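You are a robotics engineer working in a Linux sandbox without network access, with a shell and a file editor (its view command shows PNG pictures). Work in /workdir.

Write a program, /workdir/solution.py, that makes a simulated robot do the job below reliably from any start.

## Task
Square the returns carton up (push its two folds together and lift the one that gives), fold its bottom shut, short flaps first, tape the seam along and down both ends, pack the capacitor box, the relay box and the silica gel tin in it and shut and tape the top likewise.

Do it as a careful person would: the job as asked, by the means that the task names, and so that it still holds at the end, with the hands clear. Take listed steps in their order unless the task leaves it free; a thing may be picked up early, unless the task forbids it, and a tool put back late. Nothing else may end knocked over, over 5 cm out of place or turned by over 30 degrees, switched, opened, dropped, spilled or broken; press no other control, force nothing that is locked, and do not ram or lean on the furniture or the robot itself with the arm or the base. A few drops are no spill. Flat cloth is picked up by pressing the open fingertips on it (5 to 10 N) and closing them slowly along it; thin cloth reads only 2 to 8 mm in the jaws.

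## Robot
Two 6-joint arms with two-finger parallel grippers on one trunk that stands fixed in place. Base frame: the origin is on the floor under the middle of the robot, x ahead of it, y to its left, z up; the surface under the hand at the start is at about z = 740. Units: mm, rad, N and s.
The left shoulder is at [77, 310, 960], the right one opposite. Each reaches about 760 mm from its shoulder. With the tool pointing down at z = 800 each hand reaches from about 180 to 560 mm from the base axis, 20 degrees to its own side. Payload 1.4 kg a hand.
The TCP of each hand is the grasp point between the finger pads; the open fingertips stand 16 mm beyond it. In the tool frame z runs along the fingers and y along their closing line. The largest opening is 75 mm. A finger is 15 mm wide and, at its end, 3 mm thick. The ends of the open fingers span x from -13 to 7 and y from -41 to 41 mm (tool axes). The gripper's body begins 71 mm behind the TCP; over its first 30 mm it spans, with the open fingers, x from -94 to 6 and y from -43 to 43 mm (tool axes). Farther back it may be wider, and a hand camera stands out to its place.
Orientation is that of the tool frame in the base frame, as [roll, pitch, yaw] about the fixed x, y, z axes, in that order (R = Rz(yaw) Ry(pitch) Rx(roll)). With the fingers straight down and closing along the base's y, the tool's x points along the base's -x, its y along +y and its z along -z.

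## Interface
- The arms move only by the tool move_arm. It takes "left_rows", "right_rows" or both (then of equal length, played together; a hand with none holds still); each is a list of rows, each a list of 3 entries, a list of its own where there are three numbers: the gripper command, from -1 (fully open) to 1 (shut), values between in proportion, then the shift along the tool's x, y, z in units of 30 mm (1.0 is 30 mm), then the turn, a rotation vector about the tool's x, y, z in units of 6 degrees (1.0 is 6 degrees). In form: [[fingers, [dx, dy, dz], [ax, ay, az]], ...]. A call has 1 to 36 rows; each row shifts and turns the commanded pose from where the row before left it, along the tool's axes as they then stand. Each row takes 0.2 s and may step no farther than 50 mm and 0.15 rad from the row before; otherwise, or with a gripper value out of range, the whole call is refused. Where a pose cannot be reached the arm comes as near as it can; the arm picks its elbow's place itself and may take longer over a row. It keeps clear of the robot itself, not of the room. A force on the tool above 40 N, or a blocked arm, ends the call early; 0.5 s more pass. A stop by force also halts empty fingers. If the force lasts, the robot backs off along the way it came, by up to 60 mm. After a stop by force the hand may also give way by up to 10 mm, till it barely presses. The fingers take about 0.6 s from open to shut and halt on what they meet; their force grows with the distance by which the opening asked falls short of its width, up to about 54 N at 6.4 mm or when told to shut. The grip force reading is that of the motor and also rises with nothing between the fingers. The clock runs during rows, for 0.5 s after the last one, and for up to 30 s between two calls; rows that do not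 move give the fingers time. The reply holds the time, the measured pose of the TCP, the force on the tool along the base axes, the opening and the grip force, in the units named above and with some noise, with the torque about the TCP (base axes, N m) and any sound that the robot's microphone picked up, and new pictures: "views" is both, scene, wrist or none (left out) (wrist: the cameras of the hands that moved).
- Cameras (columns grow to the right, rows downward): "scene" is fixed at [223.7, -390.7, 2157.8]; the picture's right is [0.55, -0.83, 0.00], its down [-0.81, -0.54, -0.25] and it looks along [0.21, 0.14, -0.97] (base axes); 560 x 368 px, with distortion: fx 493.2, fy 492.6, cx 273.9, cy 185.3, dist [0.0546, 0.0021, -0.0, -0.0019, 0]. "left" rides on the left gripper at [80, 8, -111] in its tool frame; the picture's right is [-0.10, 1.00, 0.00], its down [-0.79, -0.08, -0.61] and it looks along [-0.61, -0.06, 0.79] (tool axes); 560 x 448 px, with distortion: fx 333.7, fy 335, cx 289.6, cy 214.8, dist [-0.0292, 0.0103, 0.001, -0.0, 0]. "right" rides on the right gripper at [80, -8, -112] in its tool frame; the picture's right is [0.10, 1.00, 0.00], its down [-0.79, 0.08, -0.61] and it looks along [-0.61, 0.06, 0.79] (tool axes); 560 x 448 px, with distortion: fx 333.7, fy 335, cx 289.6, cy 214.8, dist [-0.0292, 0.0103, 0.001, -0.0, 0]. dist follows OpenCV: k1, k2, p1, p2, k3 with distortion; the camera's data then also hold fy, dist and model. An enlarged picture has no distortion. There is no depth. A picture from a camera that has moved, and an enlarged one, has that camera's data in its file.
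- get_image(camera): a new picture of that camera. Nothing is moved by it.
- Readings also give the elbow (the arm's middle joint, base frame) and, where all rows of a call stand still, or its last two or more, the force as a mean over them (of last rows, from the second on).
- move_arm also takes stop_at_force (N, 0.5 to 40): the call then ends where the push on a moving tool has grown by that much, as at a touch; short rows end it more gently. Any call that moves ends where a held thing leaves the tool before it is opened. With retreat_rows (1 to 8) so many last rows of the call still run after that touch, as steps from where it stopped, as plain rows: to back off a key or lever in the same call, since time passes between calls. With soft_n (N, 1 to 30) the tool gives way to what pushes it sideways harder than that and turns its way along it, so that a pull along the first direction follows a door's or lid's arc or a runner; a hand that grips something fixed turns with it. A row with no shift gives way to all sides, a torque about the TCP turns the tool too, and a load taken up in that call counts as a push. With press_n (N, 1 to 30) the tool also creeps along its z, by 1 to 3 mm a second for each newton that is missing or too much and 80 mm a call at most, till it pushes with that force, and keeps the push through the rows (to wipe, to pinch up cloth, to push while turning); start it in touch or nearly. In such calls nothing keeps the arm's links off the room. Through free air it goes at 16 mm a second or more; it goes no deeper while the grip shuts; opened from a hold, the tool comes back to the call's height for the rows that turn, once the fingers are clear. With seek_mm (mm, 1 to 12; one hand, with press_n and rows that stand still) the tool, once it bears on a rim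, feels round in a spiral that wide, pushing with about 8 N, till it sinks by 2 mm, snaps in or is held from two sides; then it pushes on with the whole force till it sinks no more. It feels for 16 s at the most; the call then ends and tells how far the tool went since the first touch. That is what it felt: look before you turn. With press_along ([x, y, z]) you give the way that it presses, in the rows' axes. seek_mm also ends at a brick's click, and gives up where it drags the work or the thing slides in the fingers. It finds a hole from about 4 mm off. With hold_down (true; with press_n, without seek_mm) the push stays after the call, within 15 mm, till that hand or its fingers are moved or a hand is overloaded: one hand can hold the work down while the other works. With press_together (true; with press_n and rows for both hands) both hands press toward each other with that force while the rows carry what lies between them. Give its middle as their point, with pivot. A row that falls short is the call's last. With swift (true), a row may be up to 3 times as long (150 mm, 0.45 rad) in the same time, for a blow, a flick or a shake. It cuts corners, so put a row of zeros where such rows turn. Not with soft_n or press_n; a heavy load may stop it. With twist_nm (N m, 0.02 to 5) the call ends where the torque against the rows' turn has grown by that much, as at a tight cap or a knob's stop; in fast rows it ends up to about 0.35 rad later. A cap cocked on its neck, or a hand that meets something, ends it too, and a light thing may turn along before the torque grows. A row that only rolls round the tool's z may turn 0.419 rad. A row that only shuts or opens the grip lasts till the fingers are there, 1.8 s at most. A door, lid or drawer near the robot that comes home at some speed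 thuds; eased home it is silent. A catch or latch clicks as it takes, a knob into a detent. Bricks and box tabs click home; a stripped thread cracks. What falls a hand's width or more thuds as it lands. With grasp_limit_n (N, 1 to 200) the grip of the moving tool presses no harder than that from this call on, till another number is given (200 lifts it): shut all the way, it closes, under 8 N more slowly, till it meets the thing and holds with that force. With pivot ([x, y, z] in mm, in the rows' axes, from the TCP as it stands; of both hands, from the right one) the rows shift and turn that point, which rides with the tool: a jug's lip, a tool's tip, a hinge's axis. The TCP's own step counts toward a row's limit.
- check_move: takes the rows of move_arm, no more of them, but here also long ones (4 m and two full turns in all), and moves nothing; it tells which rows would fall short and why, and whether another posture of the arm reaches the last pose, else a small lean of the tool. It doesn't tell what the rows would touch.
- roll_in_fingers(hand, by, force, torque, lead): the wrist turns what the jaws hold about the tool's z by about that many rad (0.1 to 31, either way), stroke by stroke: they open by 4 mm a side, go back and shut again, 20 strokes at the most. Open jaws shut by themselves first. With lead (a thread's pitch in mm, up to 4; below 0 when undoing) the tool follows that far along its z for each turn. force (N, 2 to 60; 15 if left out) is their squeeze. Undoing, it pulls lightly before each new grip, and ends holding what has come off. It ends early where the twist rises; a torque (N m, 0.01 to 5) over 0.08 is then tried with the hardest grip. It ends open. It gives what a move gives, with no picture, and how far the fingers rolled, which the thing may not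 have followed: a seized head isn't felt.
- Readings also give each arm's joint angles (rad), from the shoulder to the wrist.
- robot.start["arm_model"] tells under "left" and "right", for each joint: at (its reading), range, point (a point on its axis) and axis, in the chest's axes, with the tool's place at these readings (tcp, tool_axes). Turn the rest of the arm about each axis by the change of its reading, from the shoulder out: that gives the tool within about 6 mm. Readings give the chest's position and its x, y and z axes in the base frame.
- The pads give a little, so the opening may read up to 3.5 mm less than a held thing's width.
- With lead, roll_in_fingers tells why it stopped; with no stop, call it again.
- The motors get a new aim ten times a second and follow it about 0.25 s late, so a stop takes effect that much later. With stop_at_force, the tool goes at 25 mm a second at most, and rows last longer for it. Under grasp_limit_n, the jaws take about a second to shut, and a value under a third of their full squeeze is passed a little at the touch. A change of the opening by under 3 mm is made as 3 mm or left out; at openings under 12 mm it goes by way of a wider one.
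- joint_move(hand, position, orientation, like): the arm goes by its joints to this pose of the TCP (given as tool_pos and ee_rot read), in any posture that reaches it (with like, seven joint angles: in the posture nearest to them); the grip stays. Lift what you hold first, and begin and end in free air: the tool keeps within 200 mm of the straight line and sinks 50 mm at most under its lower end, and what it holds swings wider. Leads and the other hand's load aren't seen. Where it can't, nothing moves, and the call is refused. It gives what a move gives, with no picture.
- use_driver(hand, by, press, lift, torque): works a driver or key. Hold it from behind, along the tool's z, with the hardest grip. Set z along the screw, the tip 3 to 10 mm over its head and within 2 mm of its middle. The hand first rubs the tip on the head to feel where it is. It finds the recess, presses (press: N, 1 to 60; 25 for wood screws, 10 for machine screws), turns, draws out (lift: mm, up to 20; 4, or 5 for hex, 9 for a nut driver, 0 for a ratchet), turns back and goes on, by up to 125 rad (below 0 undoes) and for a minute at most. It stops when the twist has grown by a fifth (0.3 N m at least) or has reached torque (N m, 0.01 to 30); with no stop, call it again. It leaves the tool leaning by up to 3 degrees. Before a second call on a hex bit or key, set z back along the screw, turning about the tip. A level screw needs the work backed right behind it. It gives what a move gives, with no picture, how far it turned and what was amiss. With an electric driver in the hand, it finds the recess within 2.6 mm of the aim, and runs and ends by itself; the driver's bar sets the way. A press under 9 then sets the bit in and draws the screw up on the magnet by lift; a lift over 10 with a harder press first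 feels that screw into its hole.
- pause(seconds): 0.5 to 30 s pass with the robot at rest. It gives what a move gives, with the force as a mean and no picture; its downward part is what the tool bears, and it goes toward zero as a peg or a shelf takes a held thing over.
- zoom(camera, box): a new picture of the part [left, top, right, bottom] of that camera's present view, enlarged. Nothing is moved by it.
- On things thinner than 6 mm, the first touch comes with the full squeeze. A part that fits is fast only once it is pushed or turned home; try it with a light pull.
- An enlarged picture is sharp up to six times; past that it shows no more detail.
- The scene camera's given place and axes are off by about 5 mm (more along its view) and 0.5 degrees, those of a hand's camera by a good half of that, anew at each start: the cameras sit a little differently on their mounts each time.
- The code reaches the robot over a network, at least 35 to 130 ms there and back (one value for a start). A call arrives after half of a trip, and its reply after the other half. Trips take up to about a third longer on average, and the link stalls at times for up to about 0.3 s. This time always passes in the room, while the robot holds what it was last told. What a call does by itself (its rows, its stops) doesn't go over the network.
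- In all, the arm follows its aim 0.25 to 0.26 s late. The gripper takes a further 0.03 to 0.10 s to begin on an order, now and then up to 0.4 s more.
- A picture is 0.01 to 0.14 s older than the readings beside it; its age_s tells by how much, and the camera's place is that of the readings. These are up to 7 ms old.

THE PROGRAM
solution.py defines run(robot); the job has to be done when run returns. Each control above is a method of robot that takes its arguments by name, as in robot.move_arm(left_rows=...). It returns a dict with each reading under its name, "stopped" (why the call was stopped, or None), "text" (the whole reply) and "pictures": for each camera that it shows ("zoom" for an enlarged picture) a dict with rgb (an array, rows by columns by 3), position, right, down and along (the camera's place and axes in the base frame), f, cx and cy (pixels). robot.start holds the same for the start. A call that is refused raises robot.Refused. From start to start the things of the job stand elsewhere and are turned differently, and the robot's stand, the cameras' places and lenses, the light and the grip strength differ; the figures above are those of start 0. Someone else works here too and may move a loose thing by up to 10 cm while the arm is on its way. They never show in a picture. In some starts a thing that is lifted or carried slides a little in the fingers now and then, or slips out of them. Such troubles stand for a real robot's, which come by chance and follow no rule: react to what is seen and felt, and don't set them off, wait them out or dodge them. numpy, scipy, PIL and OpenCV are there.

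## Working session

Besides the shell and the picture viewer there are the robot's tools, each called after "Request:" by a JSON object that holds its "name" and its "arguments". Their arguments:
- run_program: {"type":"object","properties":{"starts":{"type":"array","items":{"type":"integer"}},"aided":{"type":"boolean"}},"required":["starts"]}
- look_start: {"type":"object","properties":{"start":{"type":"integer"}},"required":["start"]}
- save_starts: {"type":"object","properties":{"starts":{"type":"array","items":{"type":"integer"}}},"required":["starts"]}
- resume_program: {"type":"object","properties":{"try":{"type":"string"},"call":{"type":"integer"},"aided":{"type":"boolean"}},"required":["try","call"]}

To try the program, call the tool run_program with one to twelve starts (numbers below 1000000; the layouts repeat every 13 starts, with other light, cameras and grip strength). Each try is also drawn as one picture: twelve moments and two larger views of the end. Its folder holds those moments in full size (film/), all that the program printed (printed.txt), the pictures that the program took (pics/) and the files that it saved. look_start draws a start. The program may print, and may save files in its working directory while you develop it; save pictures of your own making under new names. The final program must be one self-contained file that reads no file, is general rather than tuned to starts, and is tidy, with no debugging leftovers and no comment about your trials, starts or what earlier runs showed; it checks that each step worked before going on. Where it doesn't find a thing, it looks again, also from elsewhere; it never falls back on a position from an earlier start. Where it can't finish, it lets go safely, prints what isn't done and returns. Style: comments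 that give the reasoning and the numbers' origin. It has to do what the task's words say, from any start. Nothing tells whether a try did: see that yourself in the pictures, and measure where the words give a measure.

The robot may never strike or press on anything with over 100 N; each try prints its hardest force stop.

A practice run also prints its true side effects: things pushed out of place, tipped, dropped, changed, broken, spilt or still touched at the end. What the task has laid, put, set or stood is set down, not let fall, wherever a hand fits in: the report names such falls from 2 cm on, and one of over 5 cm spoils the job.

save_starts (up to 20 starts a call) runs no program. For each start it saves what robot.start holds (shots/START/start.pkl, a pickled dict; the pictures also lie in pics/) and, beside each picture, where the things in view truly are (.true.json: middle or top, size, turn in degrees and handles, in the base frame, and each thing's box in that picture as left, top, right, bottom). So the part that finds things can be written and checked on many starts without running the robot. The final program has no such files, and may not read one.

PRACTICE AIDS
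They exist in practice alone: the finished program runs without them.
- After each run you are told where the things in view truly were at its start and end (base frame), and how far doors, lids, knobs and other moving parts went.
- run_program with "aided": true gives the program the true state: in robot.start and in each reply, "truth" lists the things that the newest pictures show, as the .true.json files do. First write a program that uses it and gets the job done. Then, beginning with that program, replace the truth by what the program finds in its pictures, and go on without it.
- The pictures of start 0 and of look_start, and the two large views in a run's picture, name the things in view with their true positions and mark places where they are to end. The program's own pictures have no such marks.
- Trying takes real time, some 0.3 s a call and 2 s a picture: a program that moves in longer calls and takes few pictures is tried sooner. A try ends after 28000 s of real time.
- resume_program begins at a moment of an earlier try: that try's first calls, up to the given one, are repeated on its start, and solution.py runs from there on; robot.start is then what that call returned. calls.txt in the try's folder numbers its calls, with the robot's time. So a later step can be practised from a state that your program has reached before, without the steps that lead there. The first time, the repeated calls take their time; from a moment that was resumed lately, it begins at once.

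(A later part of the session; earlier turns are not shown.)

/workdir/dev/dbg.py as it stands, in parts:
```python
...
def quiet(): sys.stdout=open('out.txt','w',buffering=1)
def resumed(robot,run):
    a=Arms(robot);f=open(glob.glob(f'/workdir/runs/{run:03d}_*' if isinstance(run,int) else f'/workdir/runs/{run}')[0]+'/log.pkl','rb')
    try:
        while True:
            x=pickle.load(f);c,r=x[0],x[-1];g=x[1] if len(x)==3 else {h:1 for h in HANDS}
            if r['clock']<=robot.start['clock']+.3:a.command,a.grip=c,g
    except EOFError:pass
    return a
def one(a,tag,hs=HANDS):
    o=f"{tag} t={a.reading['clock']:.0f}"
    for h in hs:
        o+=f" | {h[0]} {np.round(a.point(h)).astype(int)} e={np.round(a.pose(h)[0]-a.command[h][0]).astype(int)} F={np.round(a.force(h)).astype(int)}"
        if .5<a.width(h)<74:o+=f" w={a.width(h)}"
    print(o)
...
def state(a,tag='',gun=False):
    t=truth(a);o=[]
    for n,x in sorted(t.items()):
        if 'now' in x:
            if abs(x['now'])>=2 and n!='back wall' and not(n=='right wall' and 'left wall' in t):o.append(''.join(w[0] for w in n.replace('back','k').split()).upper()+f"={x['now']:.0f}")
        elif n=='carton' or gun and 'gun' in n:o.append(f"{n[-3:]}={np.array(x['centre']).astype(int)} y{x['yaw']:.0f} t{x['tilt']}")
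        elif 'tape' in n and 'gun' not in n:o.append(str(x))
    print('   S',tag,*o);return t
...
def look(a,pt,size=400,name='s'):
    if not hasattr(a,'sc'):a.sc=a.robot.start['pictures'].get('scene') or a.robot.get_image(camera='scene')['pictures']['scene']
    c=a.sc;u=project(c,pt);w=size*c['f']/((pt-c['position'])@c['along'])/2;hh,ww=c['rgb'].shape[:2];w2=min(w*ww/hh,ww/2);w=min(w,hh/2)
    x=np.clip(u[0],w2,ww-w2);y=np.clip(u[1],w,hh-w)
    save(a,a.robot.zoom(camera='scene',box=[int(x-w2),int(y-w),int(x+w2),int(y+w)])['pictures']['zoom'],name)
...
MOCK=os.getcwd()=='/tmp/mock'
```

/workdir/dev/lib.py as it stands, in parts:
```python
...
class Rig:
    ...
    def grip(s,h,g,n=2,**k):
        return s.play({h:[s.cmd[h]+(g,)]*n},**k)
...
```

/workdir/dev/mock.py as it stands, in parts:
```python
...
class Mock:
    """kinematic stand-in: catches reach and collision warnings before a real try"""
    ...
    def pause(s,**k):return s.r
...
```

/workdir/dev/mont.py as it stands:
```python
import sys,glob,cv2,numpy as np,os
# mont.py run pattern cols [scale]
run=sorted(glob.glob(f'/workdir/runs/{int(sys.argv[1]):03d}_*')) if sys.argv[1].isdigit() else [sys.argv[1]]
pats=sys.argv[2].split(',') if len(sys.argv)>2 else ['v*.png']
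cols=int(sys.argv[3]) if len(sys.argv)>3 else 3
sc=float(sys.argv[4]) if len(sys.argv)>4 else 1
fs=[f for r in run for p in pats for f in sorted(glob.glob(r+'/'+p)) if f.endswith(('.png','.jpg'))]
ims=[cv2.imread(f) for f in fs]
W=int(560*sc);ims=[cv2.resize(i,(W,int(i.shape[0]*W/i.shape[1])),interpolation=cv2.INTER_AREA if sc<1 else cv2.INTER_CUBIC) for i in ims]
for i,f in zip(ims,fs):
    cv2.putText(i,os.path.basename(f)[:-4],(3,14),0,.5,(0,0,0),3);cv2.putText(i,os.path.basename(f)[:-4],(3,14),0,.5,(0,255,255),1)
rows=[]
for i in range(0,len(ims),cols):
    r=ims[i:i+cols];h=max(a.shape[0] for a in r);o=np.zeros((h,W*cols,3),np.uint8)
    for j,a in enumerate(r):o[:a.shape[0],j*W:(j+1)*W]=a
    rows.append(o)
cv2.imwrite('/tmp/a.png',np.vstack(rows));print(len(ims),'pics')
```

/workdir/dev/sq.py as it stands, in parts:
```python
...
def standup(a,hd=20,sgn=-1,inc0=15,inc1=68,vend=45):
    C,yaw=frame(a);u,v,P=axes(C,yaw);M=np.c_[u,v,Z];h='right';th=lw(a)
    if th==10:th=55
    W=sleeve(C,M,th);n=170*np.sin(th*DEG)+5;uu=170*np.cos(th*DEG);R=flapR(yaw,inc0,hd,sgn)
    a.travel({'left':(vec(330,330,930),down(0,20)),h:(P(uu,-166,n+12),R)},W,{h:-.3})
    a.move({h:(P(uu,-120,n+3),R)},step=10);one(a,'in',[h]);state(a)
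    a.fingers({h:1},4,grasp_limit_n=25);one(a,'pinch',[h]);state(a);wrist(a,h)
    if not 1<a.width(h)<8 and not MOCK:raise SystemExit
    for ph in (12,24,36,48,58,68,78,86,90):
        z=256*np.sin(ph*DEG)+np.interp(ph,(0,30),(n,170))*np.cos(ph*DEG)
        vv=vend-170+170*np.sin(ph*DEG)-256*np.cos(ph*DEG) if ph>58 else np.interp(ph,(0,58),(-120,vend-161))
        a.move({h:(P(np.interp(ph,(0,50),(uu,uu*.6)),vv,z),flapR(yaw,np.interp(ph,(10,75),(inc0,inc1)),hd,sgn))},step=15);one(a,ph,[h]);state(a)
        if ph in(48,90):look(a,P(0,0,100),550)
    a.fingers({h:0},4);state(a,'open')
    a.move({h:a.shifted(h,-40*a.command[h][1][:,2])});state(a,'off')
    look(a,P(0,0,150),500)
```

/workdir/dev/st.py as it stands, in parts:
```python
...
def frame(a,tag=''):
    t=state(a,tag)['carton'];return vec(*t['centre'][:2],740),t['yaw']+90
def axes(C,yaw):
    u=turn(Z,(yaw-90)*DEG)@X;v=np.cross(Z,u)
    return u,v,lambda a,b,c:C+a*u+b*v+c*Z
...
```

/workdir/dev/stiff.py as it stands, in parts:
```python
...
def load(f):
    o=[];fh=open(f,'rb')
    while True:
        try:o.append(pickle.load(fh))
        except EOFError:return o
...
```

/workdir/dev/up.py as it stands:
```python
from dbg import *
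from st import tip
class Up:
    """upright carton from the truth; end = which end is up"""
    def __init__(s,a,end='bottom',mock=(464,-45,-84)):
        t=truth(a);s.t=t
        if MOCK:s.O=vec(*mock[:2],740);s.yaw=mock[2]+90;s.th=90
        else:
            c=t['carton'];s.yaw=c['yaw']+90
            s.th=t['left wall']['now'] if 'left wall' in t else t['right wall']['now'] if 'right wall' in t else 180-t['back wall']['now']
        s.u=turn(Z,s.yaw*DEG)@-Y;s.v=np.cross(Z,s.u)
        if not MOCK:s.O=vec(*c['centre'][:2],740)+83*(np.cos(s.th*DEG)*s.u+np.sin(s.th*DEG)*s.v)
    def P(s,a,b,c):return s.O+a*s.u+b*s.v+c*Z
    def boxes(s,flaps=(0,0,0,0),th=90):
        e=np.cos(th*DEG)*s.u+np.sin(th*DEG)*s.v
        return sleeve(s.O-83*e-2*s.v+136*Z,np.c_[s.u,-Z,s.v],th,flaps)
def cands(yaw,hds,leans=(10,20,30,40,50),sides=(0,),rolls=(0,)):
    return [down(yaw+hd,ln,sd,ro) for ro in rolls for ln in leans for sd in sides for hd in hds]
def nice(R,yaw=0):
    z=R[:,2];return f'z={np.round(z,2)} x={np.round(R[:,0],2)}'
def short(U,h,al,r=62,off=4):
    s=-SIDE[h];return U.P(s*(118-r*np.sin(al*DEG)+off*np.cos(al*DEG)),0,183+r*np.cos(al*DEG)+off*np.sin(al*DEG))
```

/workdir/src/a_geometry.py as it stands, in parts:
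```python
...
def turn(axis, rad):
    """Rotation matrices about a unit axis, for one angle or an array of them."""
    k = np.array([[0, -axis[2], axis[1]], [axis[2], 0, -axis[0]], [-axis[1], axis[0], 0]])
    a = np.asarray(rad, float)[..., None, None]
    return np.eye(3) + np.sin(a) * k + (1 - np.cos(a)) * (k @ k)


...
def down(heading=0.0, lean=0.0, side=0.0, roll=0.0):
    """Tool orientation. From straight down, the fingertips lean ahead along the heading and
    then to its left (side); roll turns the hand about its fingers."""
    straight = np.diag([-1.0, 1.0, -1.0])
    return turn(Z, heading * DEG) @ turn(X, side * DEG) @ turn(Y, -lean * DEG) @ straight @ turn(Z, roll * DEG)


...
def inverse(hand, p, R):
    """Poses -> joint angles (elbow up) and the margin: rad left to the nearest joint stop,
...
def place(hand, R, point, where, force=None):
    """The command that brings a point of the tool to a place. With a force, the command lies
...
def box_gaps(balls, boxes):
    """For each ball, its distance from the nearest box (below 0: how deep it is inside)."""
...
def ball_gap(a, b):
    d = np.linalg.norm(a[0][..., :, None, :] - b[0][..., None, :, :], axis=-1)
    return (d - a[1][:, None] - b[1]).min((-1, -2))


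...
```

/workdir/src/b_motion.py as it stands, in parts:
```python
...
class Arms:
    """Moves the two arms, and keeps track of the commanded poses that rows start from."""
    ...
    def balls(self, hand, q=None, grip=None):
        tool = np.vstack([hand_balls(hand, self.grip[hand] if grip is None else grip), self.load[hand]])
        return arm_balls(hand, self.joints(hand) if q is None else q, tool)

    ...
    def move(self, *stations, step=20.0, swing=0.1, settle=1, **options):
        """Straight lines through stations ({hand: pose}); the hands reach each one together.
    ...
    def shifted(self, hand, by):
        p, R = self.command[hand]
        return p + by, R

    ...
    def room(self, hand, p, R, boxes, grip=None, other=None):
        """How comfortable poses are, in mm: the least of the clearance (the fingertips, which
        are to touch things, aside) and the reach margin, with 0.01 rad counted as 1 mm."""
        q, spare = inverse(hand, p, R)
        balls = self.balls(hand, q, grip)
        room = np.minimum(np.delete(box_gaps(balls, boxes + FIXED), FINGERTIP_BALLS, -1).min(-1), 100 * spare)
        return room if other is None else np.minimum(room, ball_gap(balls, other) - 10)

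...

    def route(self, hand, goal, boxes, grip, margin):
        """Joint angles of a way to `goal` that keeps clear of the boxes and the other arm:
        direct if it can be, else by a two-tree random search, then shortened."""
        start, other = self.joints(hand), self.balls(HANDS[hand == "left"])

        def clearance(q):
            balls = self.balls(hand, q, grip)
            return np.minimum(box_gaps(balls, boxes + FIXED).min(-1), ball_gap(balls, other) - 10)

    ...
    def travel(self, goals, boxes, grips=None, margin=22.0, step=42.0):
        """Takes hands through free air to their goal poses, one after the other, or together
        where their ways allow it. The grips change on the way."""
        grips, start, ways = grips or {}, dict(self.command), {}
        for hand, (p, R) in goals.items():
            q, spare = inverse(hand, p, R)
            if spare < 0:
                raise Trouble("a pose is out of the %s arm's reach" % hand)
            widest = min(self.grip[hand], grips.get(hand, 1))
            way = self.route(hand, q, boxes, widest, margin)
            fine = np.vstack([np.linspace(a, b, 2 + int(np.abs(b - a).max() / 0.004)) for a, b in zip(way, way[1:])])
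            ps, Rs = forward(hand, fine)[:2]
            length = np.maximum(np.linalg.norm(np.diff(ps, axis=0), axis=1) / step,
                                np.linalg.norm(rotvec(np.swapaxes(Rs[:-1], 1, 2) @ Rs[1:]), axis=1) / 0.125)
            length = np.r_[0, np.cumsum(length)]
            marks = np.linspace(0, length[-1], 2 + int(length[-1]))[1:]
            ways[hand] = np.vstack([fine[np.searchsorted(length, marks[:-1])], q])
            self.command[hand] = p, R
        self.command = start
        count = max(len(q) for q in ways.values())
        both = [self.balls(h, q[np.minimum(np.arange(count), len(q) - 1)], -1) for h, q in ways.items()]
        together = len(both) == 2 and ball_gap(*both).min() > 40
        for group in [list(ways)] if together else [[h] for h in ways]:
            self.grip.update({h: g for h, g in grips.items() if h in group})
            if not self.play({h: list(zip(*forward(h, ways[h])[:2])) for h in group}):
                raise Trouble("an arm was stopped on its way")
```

```bash
cd /workdir; cat >> dev/up.py <<'E'
class Abort(SystemExit):pass
def shorts(a,U,d=17,hold=0,top=125,lean=35):
    W=U.boxes((0,0,0,0),U.th);R={h:down(U.yaw-90*SIDE[h],lean) for h in HANDS};T=vec(-10,0,14)
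    def at(h,al,off=3):return place(h,R[h],T,short(U,h,al,66,off)-SIDE[h]*d*U.v)
    a.travel({h:at(h,0,40) for h in HANDS},W,{h:-1 for h in HANDS})
    def go(als,step=6):
        ok=a.move(*[{h:at(h,al) for h in HANDS} for al in als],step=step);one(a,als[-1]);t=state(a)
        f=[t[n]['now'] for n in('left bottom flap','right bottom flap') if n in t]
        if not MOCK and(not ok or f and min(f)<als[-1]-35):look(a,U.P(0,0,180),400);raise Abort
    go([0]);go([8,15]);go([22,30]);go([40,50,60]);go([70,80,90]);look(a,U.P(0,0,180),400)
    go(range(95,top+1,10))
    return go
E
cat > solution.py <<'E'
import sys; sys.path.insert(0,'/workdir/dev')
from sq import *
from up import *
def run(robot):
    quiet()
    a=resumed(robot,'033_start6')
    C,yaw=frame(a);u,v,P=axes(C,yaw)
    for i in range(3):robot.pause(seconds=30)
    a.move({'right':a.shifted('right',40*Z)},{'right':a.shifted('right',20*u+60*Z)},step=5);state(a,'r off')
    a.move({'left':a.shifted('left',-40*u+10*Z)},step=5);state(a,'l off')
    standup(a,inc1=75,vend=55)
    U=Up(a);print(U.O,U.yaw)
    go=shorts(a,U)
    go(range(120,19,-10),10);robot.pause(seconds=2);state(a);look(a,U.P(0,0,180),400)
E
python3 dev/mock.py 6 33 35.4
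```

```text
WARN reach right -0.01 [ 27.   57.1  13.8  87.9  13.1 -68.2]   after 78 t=55 | r [ 454   
WARN reach right -0.06 [ 26.2  59.1  13.8  86.   13.4 -69. ]   after 86 t=56 | r [ 494   
WARN reach right -0.06 [ 26.2  59.1  13.8  86.   13.4 -69. ]   after 90 t=58 | r [ 514   
WARN reach right -0.1 [ 25.1  55.   13.8  90.3  13.8 -70. ]   after 90 t=58 | r [ 514   
mock end    S off ton=[491  -7 742] y-8Traceback (most recent call last):
  File "/workdir/dev/mock.py", line 43, in <module>
    try:m.run(Mock(int(a[0]),*([int(a[1]),float(a[2])] if len(a)>1 else [])))
        ~~~~~^^^^^^^^^^^^^^^^^^^^^^^^^^^^^^^^^^^^^^^^^^^^^^^^^^^^^^^^^^^^^^^^
  File "/workdir/solution.py", line 13, in run
    go=shorts(a,U)
  File "/workdir/dev/up.py", line 27, in shorts
    a.travel({h:at(h,0,40) for h in HANDS},W,{h:-1 for h in HANDS})
    ~~~~~~~~^^^^^^^^^^^^^^^^^^^^^^^^^^^^^^^^^^^^^^^^^^^^^^^^^^^^^^^
  File "/workdir/src/b_motion.py", line 172, in travel
    raise Trouble("a pose is out of the %s arm's reach" % hand)
dbg.Trouble: a pose is out of the right arm's reach
```

```bash
cd /workdir; cat > /tmp/t.py <<'E'
import sys; sys.path.insert(0,'/workdir/dev')
from up import *
import mock
a=Arms(mock.Mock(6))
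class U2(Up):
    def __init__(s,x,y,yaw):s.O=vec(x,y,740);s.yaw=yaw;s.u=turn(Z,s.yaw*DEG)@-Y;s.v=np.cross(Z,s.u)
T=vec(-10,0,14)
for x,y in((400,-45),(430,-45),(460,-45),(400,-140),(430,-140),(460,-140)):
    U=U2(x,y,0);o=f'{x} {y}'
    for h in HANDS:
        s=-SIDE[h];best=[]
        for ln in(25,35,45,55):
          for g in(0,10,20,30):
            m=99
            for al in(0,30,60,90,120):
                n=s*U.u*np.cos(al*DEG)+Z*np.sin(al*DEG)
                R=turn(n,-s*g*np.clip(1-al/120,0,1)*DEG)@down(90*s,ln)
                p=short(U,h,al,66,3)+s*17*U.v-R@T
                m=min(m,a.room(h,p,R,U.boxes((0,120,0,120))+[box(U.P(-s*200,0,400),(400,600,400),np.c_[U.u,U.v,Z])],-1))
            best.append((round(float(m)),ln,g))
        o+=f' {h} {sorted(best)[::-1][:3]}'
    print(o)
E
python3 /tmp/t.py; sed -i 's/-s\*g/s*g/' /tmp/t.py; python3 /tmp/t.py
```

```text
400 -45 left [(2, 25, 0), (1, 25, 10), (0, 35, 10)] right [(2, 25, 0), (0, 35, 10), (0, 35, 0)]
430 -45 left [(2, 25, 0), (0, 35, 10), (0, 35, 0)] right [(2, 25, 0), (0, 35, 0), (-7, 45, 10)]
460 -45 left [(2, 25, 0), (0, 35, 10), (0, 35, 0)] right [(2, 25, 0), (0, 35, 0), (-7, 45, 0)]
400 -140 left [(2, 25, 0), (1, 25, 10), (0, 35, 10)] right [(2, 25, 0), (0, 35, 0), (-7, 45, 0)]
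430 -140 left [(2, 25, 0), (0, 35, 10), (0, 35, 0)] right [(2, 25, 0), (-1, 35, 0), (-7, 45, 0)]
460 -140 left [(0, 35, 0), (-5, 25, 0), (-7, 45, 10)] right [(-7, 25, 0), (-9, 35, 0), (-14, 45, 0)]
400 -45 left [(2, 25, 20), (2, 25, 10), (2, 25, 0)] right [(2, 25, 0), (1, 25, 10), (0, 35, 10)]
430 -45 left [(3, 25, 20), (3, 25, 10), (2, 25, 0)] right [(2, 25, 0), (1, 25, 10), (0, 35, 10)]
460 -45 left [(2, 25, 20), (2, 25, 10), (2, 25, 0)] right [(2, 25, 0), (1, 25, 10), (0, 35, 10)]
400 -140 left [(3, 25, 20), (3, 25, 10), (2, 25, 0)] right [(2, 25, 0), (1, 25, 10), (0, 35, 10)]
430 -140 left [(2, 25, 20), (2, 25, 10), (2, 25, 0)] right [(2, 25, 0), (1, 25, 10), (0, 35, 10)]
460 -140 left [(0, 35, 30), (0, 35, 20), (0, 35, 10)] right [(1, 25, 10), (0, 35, 10), (0, 25, 20)]
```

```bash
cd /workdir; python3 - <<'E'
s=open('dev/up.py').read()
s=s.replace("""    def at(h,al,off=3):return place(h,R[h],T,""","""    def at(h,al,off=3):
        n=-SIDE[h]*U.u*np.cos(al*DEG)+Z*np.sin(al*DEG)
        return place(h,turn(n,-SIDE[h]*8*np.clip(1-al/90,0,1)*DEG)@R[h],T,""").replace('lean=35','lean=28')
open('dev/up.py','w').write(s)
E
sed -i 's/standup(a,inc1=75,vend=55)/standup(a,inc1=68,vend=35)/' solution.py; sed -i 's/for ph in (12,24,36,48,58,68,78,86,90)/for ph in (12,24,36,48,58,68,78,87)/; s/if ph in(48,90):look.*//; s/;wrist(a,h)//' dev/sq.py; python3 dev/mock.py 6 33 35.4
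```

```text
mock end    S  ton=[491  -7 742] y-85 t
```

Request:
{"name": "resume_program", "arguments": {"try": "033_start6", "call": 31, "aided": true}}

```text
start 6: the program ran to its end; ended at 184 s after 57 calls; force stops 0; side effects: none; picture: runs/038_start6/film.png
truly, at the start (base frame, mm): returns carton middle [491.0, -7.0, 742.0], turned -85.0 degrees; capacitor box middle [599.0, 328.0, 769.0], turned -21.0 degrees; returns carton inside top [446.0, -11.0, 828.0], turned -85.0 degrees; relay box middle [494.0, 263.0, 766.0], turned -79.0 degrees; silica gel tin middle [611.0, 190.0, 769.0], turned -178.0 degrees; returns carton front bottom flap middle [397.0, -15.0, 742.0], turned to 0.0 degrees (shut 90.0, open 0.0); returns carton left bottom flap middle [398.0, 21.0, 749.0], turned to 0.0 degrees (shut 90.0, open 0.0); returns carton back bottom flap middle [412.0, -184.0, 752.0], turned to 0.0 degrees (shut 90.0, open 0.0); returns carton left wall middle [488.0, 28.0, 749.0], turned to 2.0 degrees (shut 90.0, open 0.0); returns carton back wall middle [505.0, -176.0, 752.0], turned to 178.0 degrees (shut 90.0, open 0.0); returns carton left top flap middle [578.0, 36.0, 749.0], turned to 0.0 degrees (shut 90.0, open 0.0); returns carton front top flap middle [584.0, 1.0, 742.0], turned to 0.0 degrees (shut 90.0, open 0.0); returns board middle [492.0, 263.0, 744.0], turned -79.0 degrees; returns carton back top flap middle [599.0, -168.0, 752.0], turned to 0.0 degrees (shut 90.0, open 0.0)
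truly, at the end (base frame, mm): returns carton middle [356.0, -46.0, 876.0], turned -84.0 degrees; capacitor box middle [599.0, 328.0, 769.0], turned -21.0 degrees; returns carton inside top [442.0, -37.0, 921.0], turned -84.0 degrees; relay box middle [494.0, 263.0, 766.0], turned -79.0 degrees; silica gel tin middle [611.0, 190.0, 769.0], turned -178.0 degrees; returns carton right bottom flap middle [453.0, -119.0, 930.0], turned to 80.7 degrees (shut 90.0, open 0.0); returns carton left bottom flap middle [432.0, 41.0, 939.0], turned to 68.7 degrees (shut 90.0, open 0.0); returns carton right wall middle [456.0, -161.0, 876.0], turned to 87.6 degrees (shut 90.0, open 0.0); returns carton left wall middle [430.0, 81.0, 876.0], turned to 87.6 degrees (shut 90.0, open 0.0); returns carton back bottom flap middle [530.0, -34.0, 970.0], turned to -1.5 degrees (shut 90.0, open 0.0); returns carton front bottom flap middle [355.0, -46.0, 970.0], turned to -1.5 degrees (shut 90.0, open 0.0); returns carton back wall middle [529.0, -34.0, 876.0], turned to 92.4 degrees (shut 90.0, open 0.0); returns carton right top flap middle [455.0, -161.0, 787.0], turned to -0.0 degrees (shut 90.0, open 0.0); returns carton back top flap middle [529.0, -34.0, 783.0], turned to 0.3 degrees (shut 90.0, open 0.0); returns board middle [492.0, 263.0, 744.0], turned -79.0 degrees; red tape gun middle [496.0, -468.0, 769.0], turned -12.0 degrees
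truly, parts that move: returns carton front bottom flap turns from 90 (shut) to 0 (open) degrees: 0 at the start, -2.5 to 0.9 on the way, -1.5 at the end; returns carton left bottom flap turns from 90 (shut) to 0 (open) degrees: 0 at the start, 0 to 130 on the way, 68.7 at the end; returns carton back bottom flap turns from 90 (shut) to 0 (open) degrees: 0 at the start, -10.9 to 11.8 on the way, -1.5 at the end; returns carton left wall turns from 90 (shut) to 0 (open) degrees: 2 at the start, 2 to 122.6 on the way, 87.6 at the end; returns carton back wall turns from 90 (shut) to 0 (open) degrees: 178 at the start, 57.4 to 178 on the way, 92.4 at the end; returns carton left top flap turns from 90 (shut) to 0 (open) degrees: 0 at the start, 0 to 4 on the way, 0.4 at the end; returns carton front top flap turns from 90 (shut) to 0 (open) degrees: 0 at the start, -0.2 to 2.6 on the way, 0.1 at the end; returns carton back top flap turns from 90 (shut) to 0 (open) degrees: 0 at the start, -0.4 to 1.2 on the way, 0.3 at the end
```

```bash
cd /workdir; cat runs/038_*/out.txt; python3 dev/mont.py 38 'v*.png' 3 .8
```

```text
   S  ton=[491 -18 748] y-84 t3 LTF=4 LW=122
   S r off ton=[489 -18 742] y-85 t0 LW=70
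   S l off ton=[489 -18 742] y-85 t0 LW=70
   S  ton=[489 -18 742] y-85 t0 LW=70
in t=140 | r [388 -79 902] e=[ 0 -1 -2] F=[0 0 1] w=48.8
   S  ton=[489 -18 742] y-85 t0 LW=68
pinch t=144 | r [391 -80 912] e=[ 3 -1  7] F=[ 1  0 -1] w=3.1
   S  KBF=-11 ton=[481  10 744] y-85 t2 FTF=2 LW=54
12 t=146 | r [387 -73 952] e=[ 1  0 -1] F=[ 1  0 -2] w=3.1
   S  KBF=-6 ton=[449   9 770] y-84 t12 FTF=3 LW=55
24 t=147 | r [383 -66 991] e=[ 0  1 -1] F=[ 1  0 -2] w=3.1
   S  KBF=-4 ton=[409   2 796] y-84 t23 FTF=3 LW=59
36 t=149 | r [ 380  -59 1018] e=[ 0  2 -2] F=[0 0 0] w=3.1
   S  KBF=-4 ton=[367  -4 819] y-84 t34 LW=62
48 t=150 | r [ 376  -55 1032] e=[ 0  1 -1] F=[ 0 -1 -2] w=3.1
   S  KBF=-3 ton=[328  -8 838] y-84 t45 LW=64
58 t=151 | r [ 375  -54 1035] e=[ 0  2 -1] F=[-1  0 -2] w=3.1
   S  KBF=-3 ton=[301  -9 851] y-84 t53 LW=64
68 t=153 | r [ 426  -48 1029] e=[1 3 0] F=[-2 -1 -2] w=3.1
   S  ton=[321  -8 862] y-84 t63 LW=66
78 t=155 | r [ 476  -43 1014] e=[1 4 2] F=[-3 -2 -2] w=3.1
   S  KBF=3 ton=[344  -7 870] y-84 t74 LW=68
87 t=156 | r [517 -41 992] e=[-1  2  1] F=[-1 -1  2] w=3.1
   S  KBF=12 ton=[369  -5 876] y-84 t84 FTF=2 LW=67 RBF=-2
   S open ton=[357  -4 876] y-85 t90 LW=67
   S off ton=[357  -4 876] y-85 t90 LW=67
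[435.8 -30.1 740. ] 5.0
0 t=166 | l [407  97 984] e=[-1  3  0] F=[-1  2  0] | r [ 466 -155  983] e=[ 1 -1  0] F=[ 3 -1  3]
   S  ton=[353 -31 876] y-86 t90 LBF=6 LW=86 RBF=4
15 t=167 | l [409  81 982] e=[-1  4  0] F=[-1  3  0] | r [ 466 -142  982] e=[ 2 -4  0] F=[-2 -2  1]
   S  ton=[355 -41 876] y-86 t90 LBF=10 LW=92 RBF=11
30 t=169 | l [408  75 973] e=[-3 14 -3] F=[-3  6  0] | r [ 463 -134  974] e=[  1 -13  -2] F=[-2 -5  0]
   S  ton=[355 -41 876] y-86 t90 LBF=16 LW=93 RBF=16
60 t=171 | l [413  50 953] e=[-1 14  0] F=[1 5 6] | r [ 461 -108  953] e=[  1 -11   0] F=[ 0 -5  5]
   S  ton=[357 -43 876] y-86 t90 FBF=-2 LBF=51 LW=94 RBF=56
90 t=173 | l [410  34 923] e=[-4  8  2] F=[1 4 5] | r [463 -90 923] e=[ 5 -4  3] F=[ 0 -2  5]
   S  ton=[357 -45 876] y-83 t90 FBF=-2 LBF=99 LW=92 RBF=104
125 t=176 | l [417  25 888] e=[  4 -10   5] F=[ 0 -2  3] | r [460 -89 884] e=[1 7 1] F=[1 2 2]
   S  ton=[356 -46 876] y-83 t90 LBF=130 LW=88 RBF=130
20 t=181 | l [411  72 980] e=[ 0  0 -1] F=[3 0 1] | r [ 462 -132  979] e=[-1  0 -2] F=[-5 -1 -2]
   S  ton=[356 -46 876] y-84 t90 LBF=69 LW=88 RBF=81
   S  ton=[356 -46 876] y-84 t90 LBF=69 LW=88 RBF=81
3 pics
```

View /tmp/a.png

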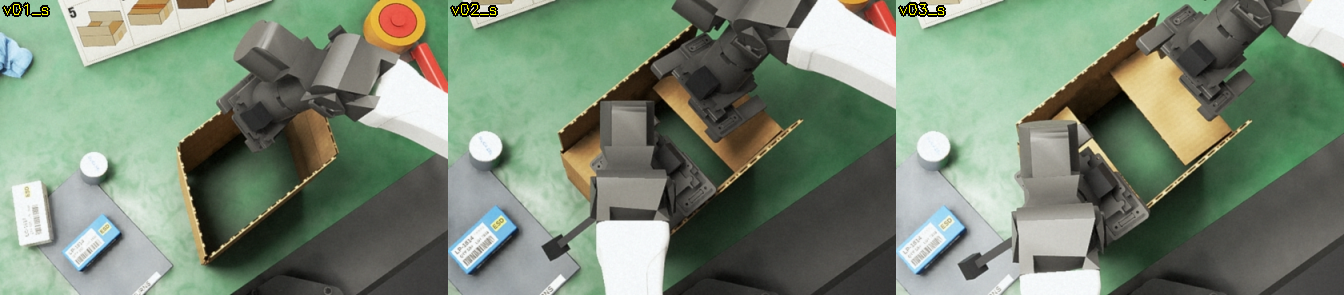

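```bash
cd /workdir; cat >> dev/up.py <<'E'
class At(Up):
    def __init__(s,x,y,yaw):s.O=vec(x,y,740);s.yaw=yaw;s.u=turn(Z,s.yaw*DEG)@-Y;s.v=np.cross(Z,s.u)
def longp(U,s,al,uu=0,r=64,off=3):
    """s=-1 near flap, +1 far flap"""
    return U.P(uu,s*(85-r*np.sin(al*DEG)+off*np.cos(al*DEG)),187+r*np.cos(al*DEG)+off*np.sin(al*DEG))
E
cat > /tmp/t.py <<'E'
import sys; sys.path.insert(0,'/workdir/dev')
from up import *
import mock
a=Arms(mock.Mock(6))
G=-.5;half=18.75*(1-G)
for x,y in((440,-40),(440,-140),(470,-140)):
  U=At(x,y,0)
  for hs in HANDS:
    hl=HANDS[hs=='left']
    for ss in(-1,1):
        # straddler hs on flap ss, leader hl on flap -ss
        seq=[(-10,-10),(0,0),(25,25),(45,40),(70,45),(90,50),(90,70),(90,90)]
        opt={}
        for h,s,k in((hs,ss,1),(hl,-ss,0)):
            opt[h]=[]
            for hd in((60,70,80,90,100) if k else range(-20,101,15)):
              for ln in(15,25,35,45,55):
               for uu in(0,12,25):
                R=down(-SIDE[h]*hd,ln);T=FINGERTIP+(vec(0,half*np.sign(R[:,1]@U.v)*s,0) if k else 0)
                m=99;B=[]
                for q in seq:
                    p=longp(U,s,q[k],-SIDE[h]*uu,off=5)-R@T;fl={ss:q[1],-ss:q[0]}
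                    j,sp=inverse(h,p,R);b=a.balls(h,j,G if k else 1);B.append(b)
                    g=box_gaps(b,U.boxes((fl[-1],90,fl[1],90))+FIXED);g[:20]=99
                    m=min(m,g.min(),100*sp)
                if m>3:opt[h].append((m,hd,ln,uu,(np.array([b[0] for b in B]),B[0][1])))
        res=sorted(((round(float(min(p[0],q[0],ball_gap(p[4],q[4]).min()))-.2*(p[3]+q[3]),1),p[1:4],q[1:4]) for p in opt[hs] for q in opt[hl]),reverse=True)
        print(x,y,'straddler',hs,'near' if ss<0 else 'far',res[:2])
E
python3 /tmp/t.py; grep -n move_arm runs/038_start6/calls.txt | tail -4
```

```text
440 -40 straddler left near [(7.7, (70, 55, 25), (25, 35, 12)), (7.7, (70, 55, 12), (25, 35, 25))]
440 -40 straddler left far [(14.9, (80, 55, 12), (55, 55, 25)), (14.1, (80, 55, 25), (70, 45, 12))]
440 -40 straddler right near [(3.6, (80, 55, 0), (70, 45, 0)), (3.6, (70, 55, 0), (70, 45, 0))]
440 -40 straddler right far [(14.9, (80, 55, 12), (55, 55, 25)), (14.1, (80, 55, 25), (70, 45, 12))]
440 -140 straddler left near [(10.1, (60, 55, 12), (55, 35, 12)), (10.1, (60, 55, 0), (55, 35, 25))]
440 -140 straddler left far [(6.1, (70, 55, 25), (70, 55, 12)), (5.7, (70, 55, 25), (55, 55, 12))]
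440 -140 straddler right near []
440 -140 straddler right far [(14.9, (80, 55, 12), (55, 55, 25)), (14.1, (80, 55, 25), (70, 45, 12))]
470 -140 straddler left near [(7.7, (70, 55, 25), (25, 35, 12)), (7.7, (70, 55, 12), (25, 35, 25))]
470 -140 straddler left far [(-1.4, (70, 55, 25), (70, 55, 0)), (-1.4, (70, 55, 25), (55, 55, 0))]
470 -140 straddler right near []
470 -140 straddler right far [(13.9, (70, 55, 25), (55, 55, 25)), (12.4, (70, 55, 25), (70, 45, 25))]
77:77 171.2 s move_arm
79:79 173.4 s move_arm
82:82 175.8 s move_arm
84:84 180.9 s move_arm
```

```bash
cd /workdir; cat >> dev/up.py <<'E'
def longs(a,U,end='bottom'):
    G=-.5;half=18.75*(1-G)
    R={'right':down(U.yaw+80,52),'left':down(U.yaw-62,50)};S={'right':1,'left':-1};uu={'right':12,'left':-20}
    T={'right':FINGERTIP+vec(0,-half,0),'left':FINGERTIP}
    def at(h,al,off=2,f=0):
        n=S[h]*U.v*np.cos(al*DEG)+Z*np.sin(al*DEG)
        return place(h,R[h],T[h],longp(U,S[h],al,uu[h],64,off),-f*n)
    a.travel({h:at(h,0,22) for h in HANDS},U.boxes((0,70,0,70)),{'left':1,'right':G})
    for l,r,f in((0,0,0),(8,8,3),(16,16,5),(28,28,6),(45,40,6),(70,45,6),(90,50,7),(90,70,7),(90,90,8)):
        ok=a.move({'left':at('left',l,2,f),'right':at('right',r,2,f)},step=6);one(a,(l,r));t=state(a)
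        if not MOCK and(not ok or t[f'front {end} flap']['now']<l-30):look(a,U.P(0,0,180),400);raise Abort
    look(a,U.P(0,0,180),400)
    a.move({'left':a.shifted('left',30*Z-30*U.u)});one(a,'left off');state(a)
E
cat > solution.py <<'E'
import sys; sys.path.insert(0,'/workdir/dev')
from up import *
def run(robot):
    quiet()
    a=resumed(robot,'038_start6');U=Up(a,mock=(442,-37,-84))
    robot.pause(seconds=20)
    a.move({h:a.shifted(h,45*Z) for h in HANDS},{h:a.shifted(h,110*Z-SIDE[h]*20*U.u) for h in HANDS},step=8);state(a)
    longs(a,Up(a,mock=(442,-37,-84)))
E
python3 dev/mock.py 6 38 175.8
```

```text
mock end left off t=197 | l [412  12 95
```

Request:
{"name": "resume_program", "arguments": {"try": "038_start6", "call": 83, "aided": true}}

```text
start 6: the program ran to its end; ended at 212 s after 18 calls; force stops 0; side effects: w carton back bottom is still touched; picture: runs/039_start6/film.png
truly, at the start (base frame, mm): returns carton middle [491.0, -7.0, 742.0], turned -85.0 degrees; capacitor box middle [599.0, 328.0, 769.0], turned -21.0 degrees; returns carton inside top [446.0, -11.0, 828.0], turned -85.0 degrees; relay box middle [494.0, 263.0, 766.0], turned -79.0 degrees; silica gel tin middle [611.0, 190.0, 769.0], turned -178.0 degrees; returns carton front bottom flap middle [397.0, -15.0, 742.0], turned to 0.0 degrees (shut 90.0, open 0.0); returns carton left bottom flap middle [398.0, 21.0, 749.0], turned to 0.0 degrees (shut 90.0, open 0.0); returns carton back bottom flap middle [412.0, -184.0, 752.0], turned to 0.0 degrees (shut 90.0, open 0.0); returns carton left wall middle [488.0, 28.0, 749.0], turned to 2.0 degrees (shut 90.0, open 0.0); returns carton back wall middle [505.0, -176.0, 752.0], turned to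 178.0 degrees (shut 90.0, open 0.0); returns carton left top flap middle [578.0, 36.0, 749.0], turned to 0.0 degrees (shut 90.0, open 0.0); returns carton front top flap middle [584.0, 1.0, 742.0], turned to 0.0 degrees (shut 90.0, open 0.0); returns board middle [492.0, 263.0, 744.0], turned -79.0 degrees; returns carton back top flap middle [599.0, -168.0, 752.0], turned to 0.0 degrees (shut 90.0, open 0.0)
truly, at the end (base frame, mm): returns carton middle [309.0, -46.0, 876.0], turned -88.0 degrees; capacitor box middle [599.0, 328.0, 769.0], turned -21.0 degrees; returns carton inside top [396.0, -44.0, 921.0], turned -88.0 degrees; relay box middle [494.0, 263.0, 766.0], turned -79.0 degrees; silica gel tin middle [611.0, 190.0, 769.0], turned -178.0 degrees; returns carton back bottom flap middle [481.0, -47.0, 970.0], turned to 2.1 degrees (shut 90.0, open 0.0); returns carton left bottom flap middle [392.0, 33.0, 931.0], turned to 79.2 degrees (shut 90.0, open 0.0); returns carton front bottom flap middle [308.0, -46.0, 970.0], turned to -1.4 degrees (shut 90.0, open 0.0); returns carton right bottom flap middle [399.0, -126.0, 931.0], turned to 79.4 degrees (shut 90.0, open 0.0); returns carton back wall middle [483.0, -47.0, 876.0], turned to 92.0 degrees (shut 90.0, open 0.0); returns carton left wall middle [392.0, 75.0, 876.0], turned to 88.0 degrees (shut 90.0, open 0.0); returns carton right wall middle [399.0, -168.0, 876.0], turned to 88.0 degrees (shut 90.0, open 0.0); returns carton back top flap middle [483.0, -47.0, 783.0], turned to -0.4 degrees (shut 90.0, open 0.0); returns carton left top flap middle [392.0, 75.0, 787.0], turned to 0.4 degrees (shut 90.0, open 0.0); returns carton front top flap middle [310.0, -46.0, 783.0], turned to 1.9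 degrees (shut 90.0, open 0.0); returns board middle [492.0, 263.0, 744.0], turned -79.0 degrees
truly, parts that move: returns carton front bottom flap turns from 90 (shut) to 0 (open) degrees: 0 at the start, -4.2 to 0.9 on the way, -1.4 at the end; returns carton left bottom flap turns from 90 (shut) to 0 (open) degrees: 0 at the start, 0 to 131.2 on the way, 79.2 at the end; returns carton back bottom flap turns from 90 (shut) to 0 (open) degrees: 0 at the start, -10.9 to 11.8 on the way, 2.1 at the end; returns carton left wall turns from 90 (shut) to 0 (open) degrees: 2 at the start, 2 to 122.6 on the way, 88 at the end; returns carton back wall turns from 90 (shut) to 0 (open) degrees: 178 at the start, 57.4 to 178 on the way, 92 at the end; returns carton left top flap turns from 90 (shut) to 0 (open) degrees: 0 at the start, 0 to 4 on the way, 0.4 at the end; returns carton front top flap turns from 90 (shut) to 0 (open) degrees: 0 at the start, -0.2 to 2.7 on the way, 1.9 at the end; returns carton back top flap turns from 90 (shut) to 0 (open) degrees: 0 at the start, -0.4 to 1.2 on the way, -0.4 at the end
```

```bash
cd /workdir; cat runs/039_*/out.txt; python3 dev/mont.py 39 'v*.png' 3 1.2
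```

```text
   S  ton=[355 -48 876] y-84 t90 LBF=80 LW=88 RBF=87
(0, 0) t=205 | l [351 -32 992] e=[2 0 1] F=[-2  1  1] | r [499 -43 988] e=[ 1  1 -3] F=[3 1 0] w=56.2
   S  ton=[327 -49 876] y-86 t86 FTF=3 LBF=79 LW=88 RBF=79
(8, 8) t=207 | l [367 -28 994] e=[ 0 -2  2] F=[ 1 -2  2] | r [482 -43 986] e=[ 1  0 -3] F=[3 2 1] w=56.2
   S  ton=[334 -49 876] y-86 t90 FTF=3 LBF=79 LW=88 RBF=79
(16, 16) t=208 | l [380 -22 990] e=[0 0 0] F=[0 0 0] | r [470 -43 984] e=[ 2  1 -3] F=[3 0 0] w=56.2
   S  ton=[322 -47 876] y-87 t90 FTF=2 LBF=79 LW=88 RBF=79
(28, 28) t=210 | l [393 -17 980] e=[ 0  0 -3] F=[-2  1 -1] | r [457 -45 980] e=[4 2 0] F=[4 0 2] w=56.2
   S  ton=[310 -45 876] y-88 t90 LBF=79 LW=88 RBF=79
(45, 40) t=211 | l [404 -16 967] e=[ 0  0 -1] F=[ 0 -1  1] | r [455 -44 978] e=[11  6  7] F=[-1  0  5] w=56.2
   S  KBF=2 ton=[309 -46 876] y-88 t90 LBF=79 LW=88 RBF=79
1 pics
```

View /tmp/a.png

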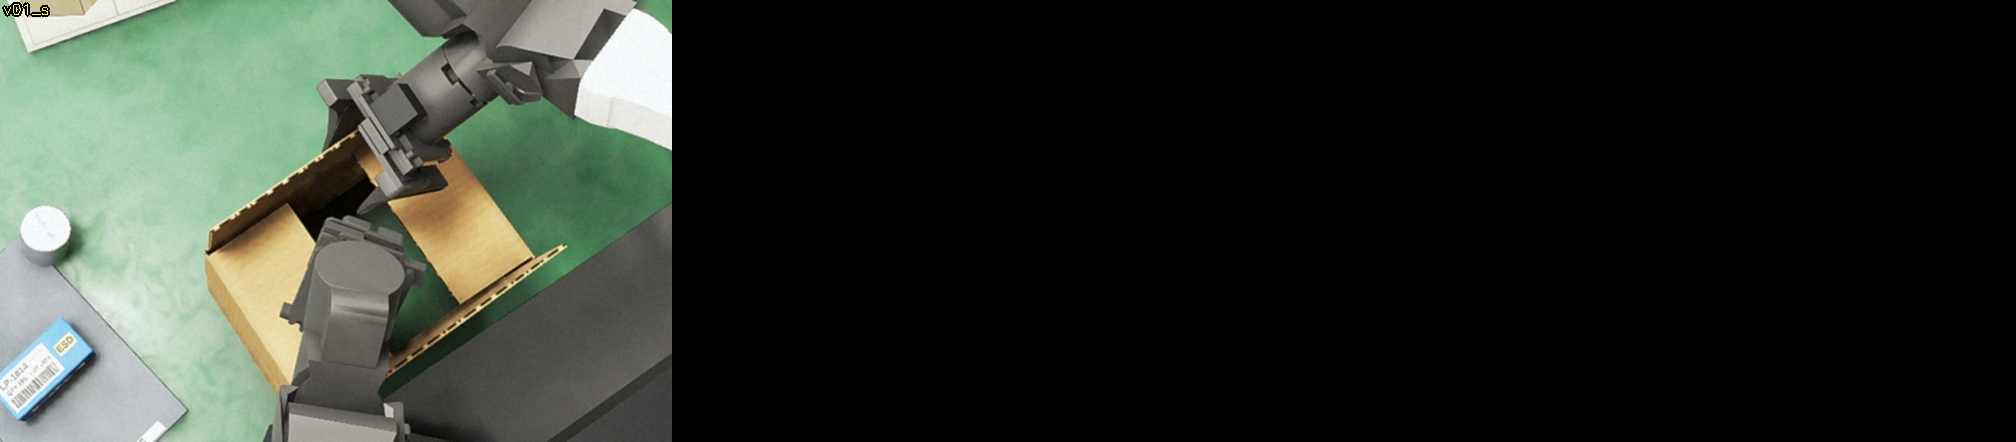

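```bash
cd /workdir; ls runs/039_start6/film; tail -19 runs/039_start6/calls.txt | tr '\n' ';'; python3 - <<'E'
import pickle,numpy as np
np.set_printoptions(precision=0,suppress=True,linewidth=170)
f=open('/workdir/runs/039_start6/log.pkl','rb')
try:
    while True:
        c,g,r=pickle.load(f);print(r['clock'],*[np.array(r[h+k]) for h in('left','right') for k in('_tool_pos','_wrist_force')])
except EOFError:pass
E
python3 - <<'E'
import cv2,glob,numpy as np
fs=sorted(glob.glob('/workdir/runs/039_start6/film/*'))
ims=[cv2.imread(f) for f in fs];print(ims[0].shape)
h,w=ims[0].shape[:2]
ims=[cv2.resize(i[int(h*.15):int(h*.95),int(w*.25):int(w*.75)],(300,316)) for i in ims[3:11]]
cv2.imwrite('/tmp/a.png',np.vstack([np.hstack(ims[:4]),np.hstack(ims[4:8])]))
E
```

```text
00_35s.png
01_66s.png
02_97s.png
03_127s.png
04_138s.png
05_146s.png
06_164s.png
07_173s.png
08_197s.png
09_208s.png
10_212s.png
11_212s.png
83 175.9 s check_move;84 176.0 s check_move;85 196.6 s pause;86 200.4 s move_arm;87 200.5 s check_move;88 200.6 s check_move;89 203.6 s move_arm;90 205.2 s move_arm;91 205.2 s check_move;92 206.7 s move_arm;93 206.8 s check_move;94 208.1 s move_arm;95 208.2 s check_move;96 209.6 s move_arm;97 209.7 s check_move;98 211.3 s move_arm;99 211.4 s check_move;100 211.5 s get_image;101 211.6 s zoom;200.4 [ 411.   64. 1004.] [-2.  1. -1.] [ 467. -122. 1005.] [-5.  0. -3.]
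203.6 [ 325.  -25. 1003.] [ 2. -2.  2.] [516. -56. 995.] [ 0. -1.  0.]
205.2 [ 343.  -20. 1000.] [-2.  1.  1.] [498. -57. 996.] [ 3.  1. -0.]
206.7 [ 359.  -16. 1002.] [ 1. -2.  2.] [482. -58. 994.] [3. 2. 1.]
208.1 [372. -10. 998.] [-0.  0.  0.] [469. -57. 991.] [ 3. -0. -0.]
209.6 [384.  -6. 988.] [-2.  1. -1.] [457. -59. 987.] [4. 0. 2.]
211.3 [395.  -5. 975.] [-0. -1.  1.] [454. -58. 985.] [-1.  0.  5.]
(400, 640, 3)
```

View /tmp/a.png

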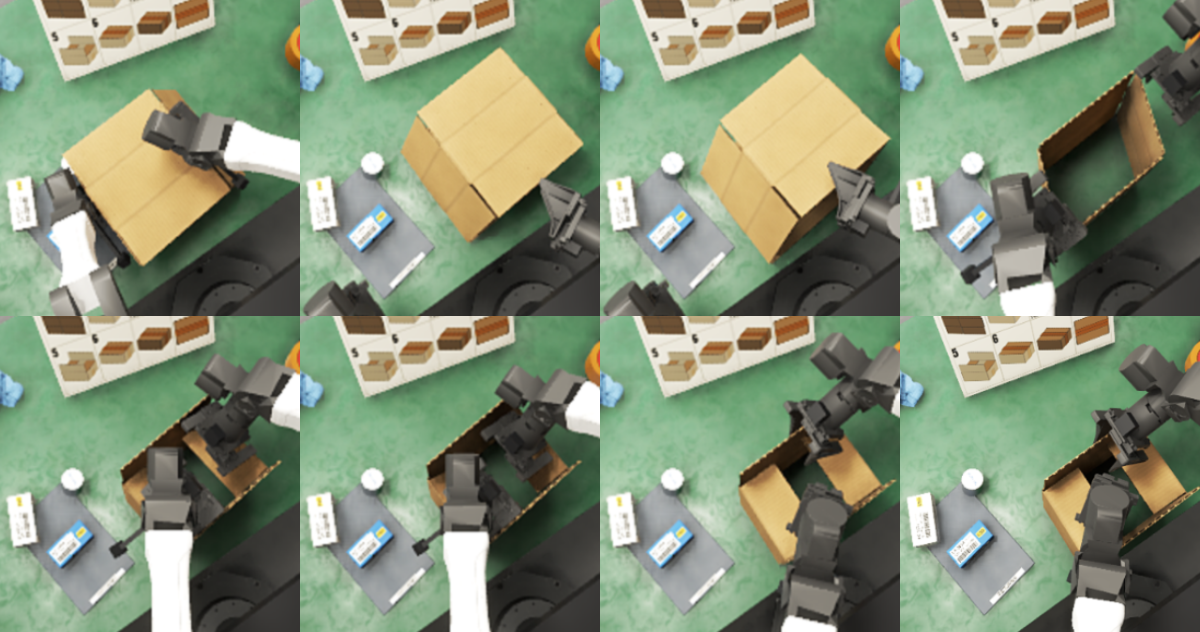

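```bash
cd /workdir; cat > /tmp/t.py <<'E'
import sys,os; sys.path.insert(0,'/workdir/dev'); os.chdir('/tmp/mock')
from up import *
import mock
m=mock.Mock(6,39,200.4);a=resumed(m,'039_start6')
U=At(438,-41,6);W=U.boxes((0,70,0,70))
pl=Arms.play
def p2(s,paths,*x,**k):
    for h,v in paths.items():
        for p,R in v:
            g=box_gaps(s.balls(h,inverse(h,p,R)[0]),W);print(h[0],np.round(p+R@FINGERTIP),round(g.min()),g.argmin(),end=' | ')
        print()
    raise SystemExit
for h in HANDS:
    g=box_gaps(a.balls(h),W);print(h,g.min(),g.argmin())
Arms.play=p2
longs(a,U)
E
python3 /tmp/t.py
```

```text
left 17.521230330812823 13
right 19.60572717718299 13
l [ 412.   41. 1008.] 54 15 | l [ 413.   27. 1025.] 57 13 | l [ 405.   10. 1035.] 51 11 | l [ 388.   -7. 1030.] 32 11 | l [ 360.  -22. 1011.] -3 11 | l [329. -32. 991.] 17 0 | 
r [ 462. -134. 1006.] 33 11 | r [ 467. -143. 1022.] 33 11 | r [ 478. -127. 1027.] 26 11 | r [ 489. -110. 1035.] 27 11 | r [ 499.  -93. 1045.] 34 11 | r [ 509.  -73. 1048.] 36 11 | r [ 518.  -49. 1029.] 24 11 | r [518. -40. 991.] 15 15 | 
```

```bash
cd /workdir; python3 - <<'E'
s=open('src/b_motion.py').read()
s=s.replace('''        where their ways allow it. The grips change on the way."""
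        grips, start, ways = grips or {}, dict(self.command), {}
''','''        where their ways allow it. The grips change before the hands set off."""
        start, ways = dict(self.command), {}
        wait = 2 * any(self.grip[hand] != grip for hand, grip in (grips or {}).items())
        self.grip.update(grips or {})
''')
s=s.replace('''            widest = min(self.grip[hand], grips.get(hand, 1))
            way = self.route(hand, q, boxes, widest, margin)
''','''            way = self.route(hand, q, boxes, margin)
''')
s=s.replace("def route(self, hand, goal, boxes, grip, margin)","def route(self, hand, goal, boxes, margin)").replace('''            balls = self.balls(hand, q, grip)
            return np.minimum(box_gaps(balls, boxes + FIXED).min(-1)''','''            balls = self.balls(hand, q)
            return np.minimum(box_gaps(balls, boxes + FIXED).min(-1)''')
s=s.replace("ways[hand] = np.vstack([fine[np.searchsorted(length, marks[:-1])], q])","ways[hand] = np.vstack([fine[[0] * wait], fine[np.searchsorted(length, marks[:-1])], q])")
s=s.replace("len(q) - 1)], -1) for h, q","len(q) - 1)]) for h, q")
s=s.replace('''            self.grip.update({h: g for h, g in grips.items() if h in group})
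''','')
open('src/b_motion.py','w').write(s)
E
python3 /tmp/t.py
cat > solution.py <<'E'
import sys; sys.path.insert(0,'/workdir/dev')
from up import *
def run(robot):
    quiet()
    a=resumed(robot,'039_start6')
    longs(a,Up(a,mock=(442,-37,-84)))
E
python3 dev/mock.py 6 39 200.4
```

```text
left 17.521230330812823 13
right 19.60572717718299 13
l [411.  56. 993.] 51 15 | l [411.  56. 993.] 51 15 | l [ 430.   65. 1004.] 66 11 | l [ 445.   74. 1015.] 57 0 | l [ 424.   45. 1026.] 68 13 | l [ 400.   20. 1036.] 47 11 | l [ 374.   -1. 1045.] 32 11 | l [ 348.  -16. 1052.] 35 11 | l [ 328.  -15. 1025.] 22 1 | l [312. -11. 994.] 32 0 | l [329. -32. 991.] 17 0 | 
r [ 461. -116.  993.] 28 15 | r [ 461. -116.  993.] 28 15 | r [ 475. -116. 1021.] 22 11 | r [ 489. -106. 1032.] 23 11 | r [ 504.  -90. 1037.] 26 11 | r [ 518.  -75. 1045.] 37 11 | r [ 519.  -57. 1018.] 19 11 | r [518. -40. 991.] 15 15 | 
mock end left off t=218 | l [410  19 94
```

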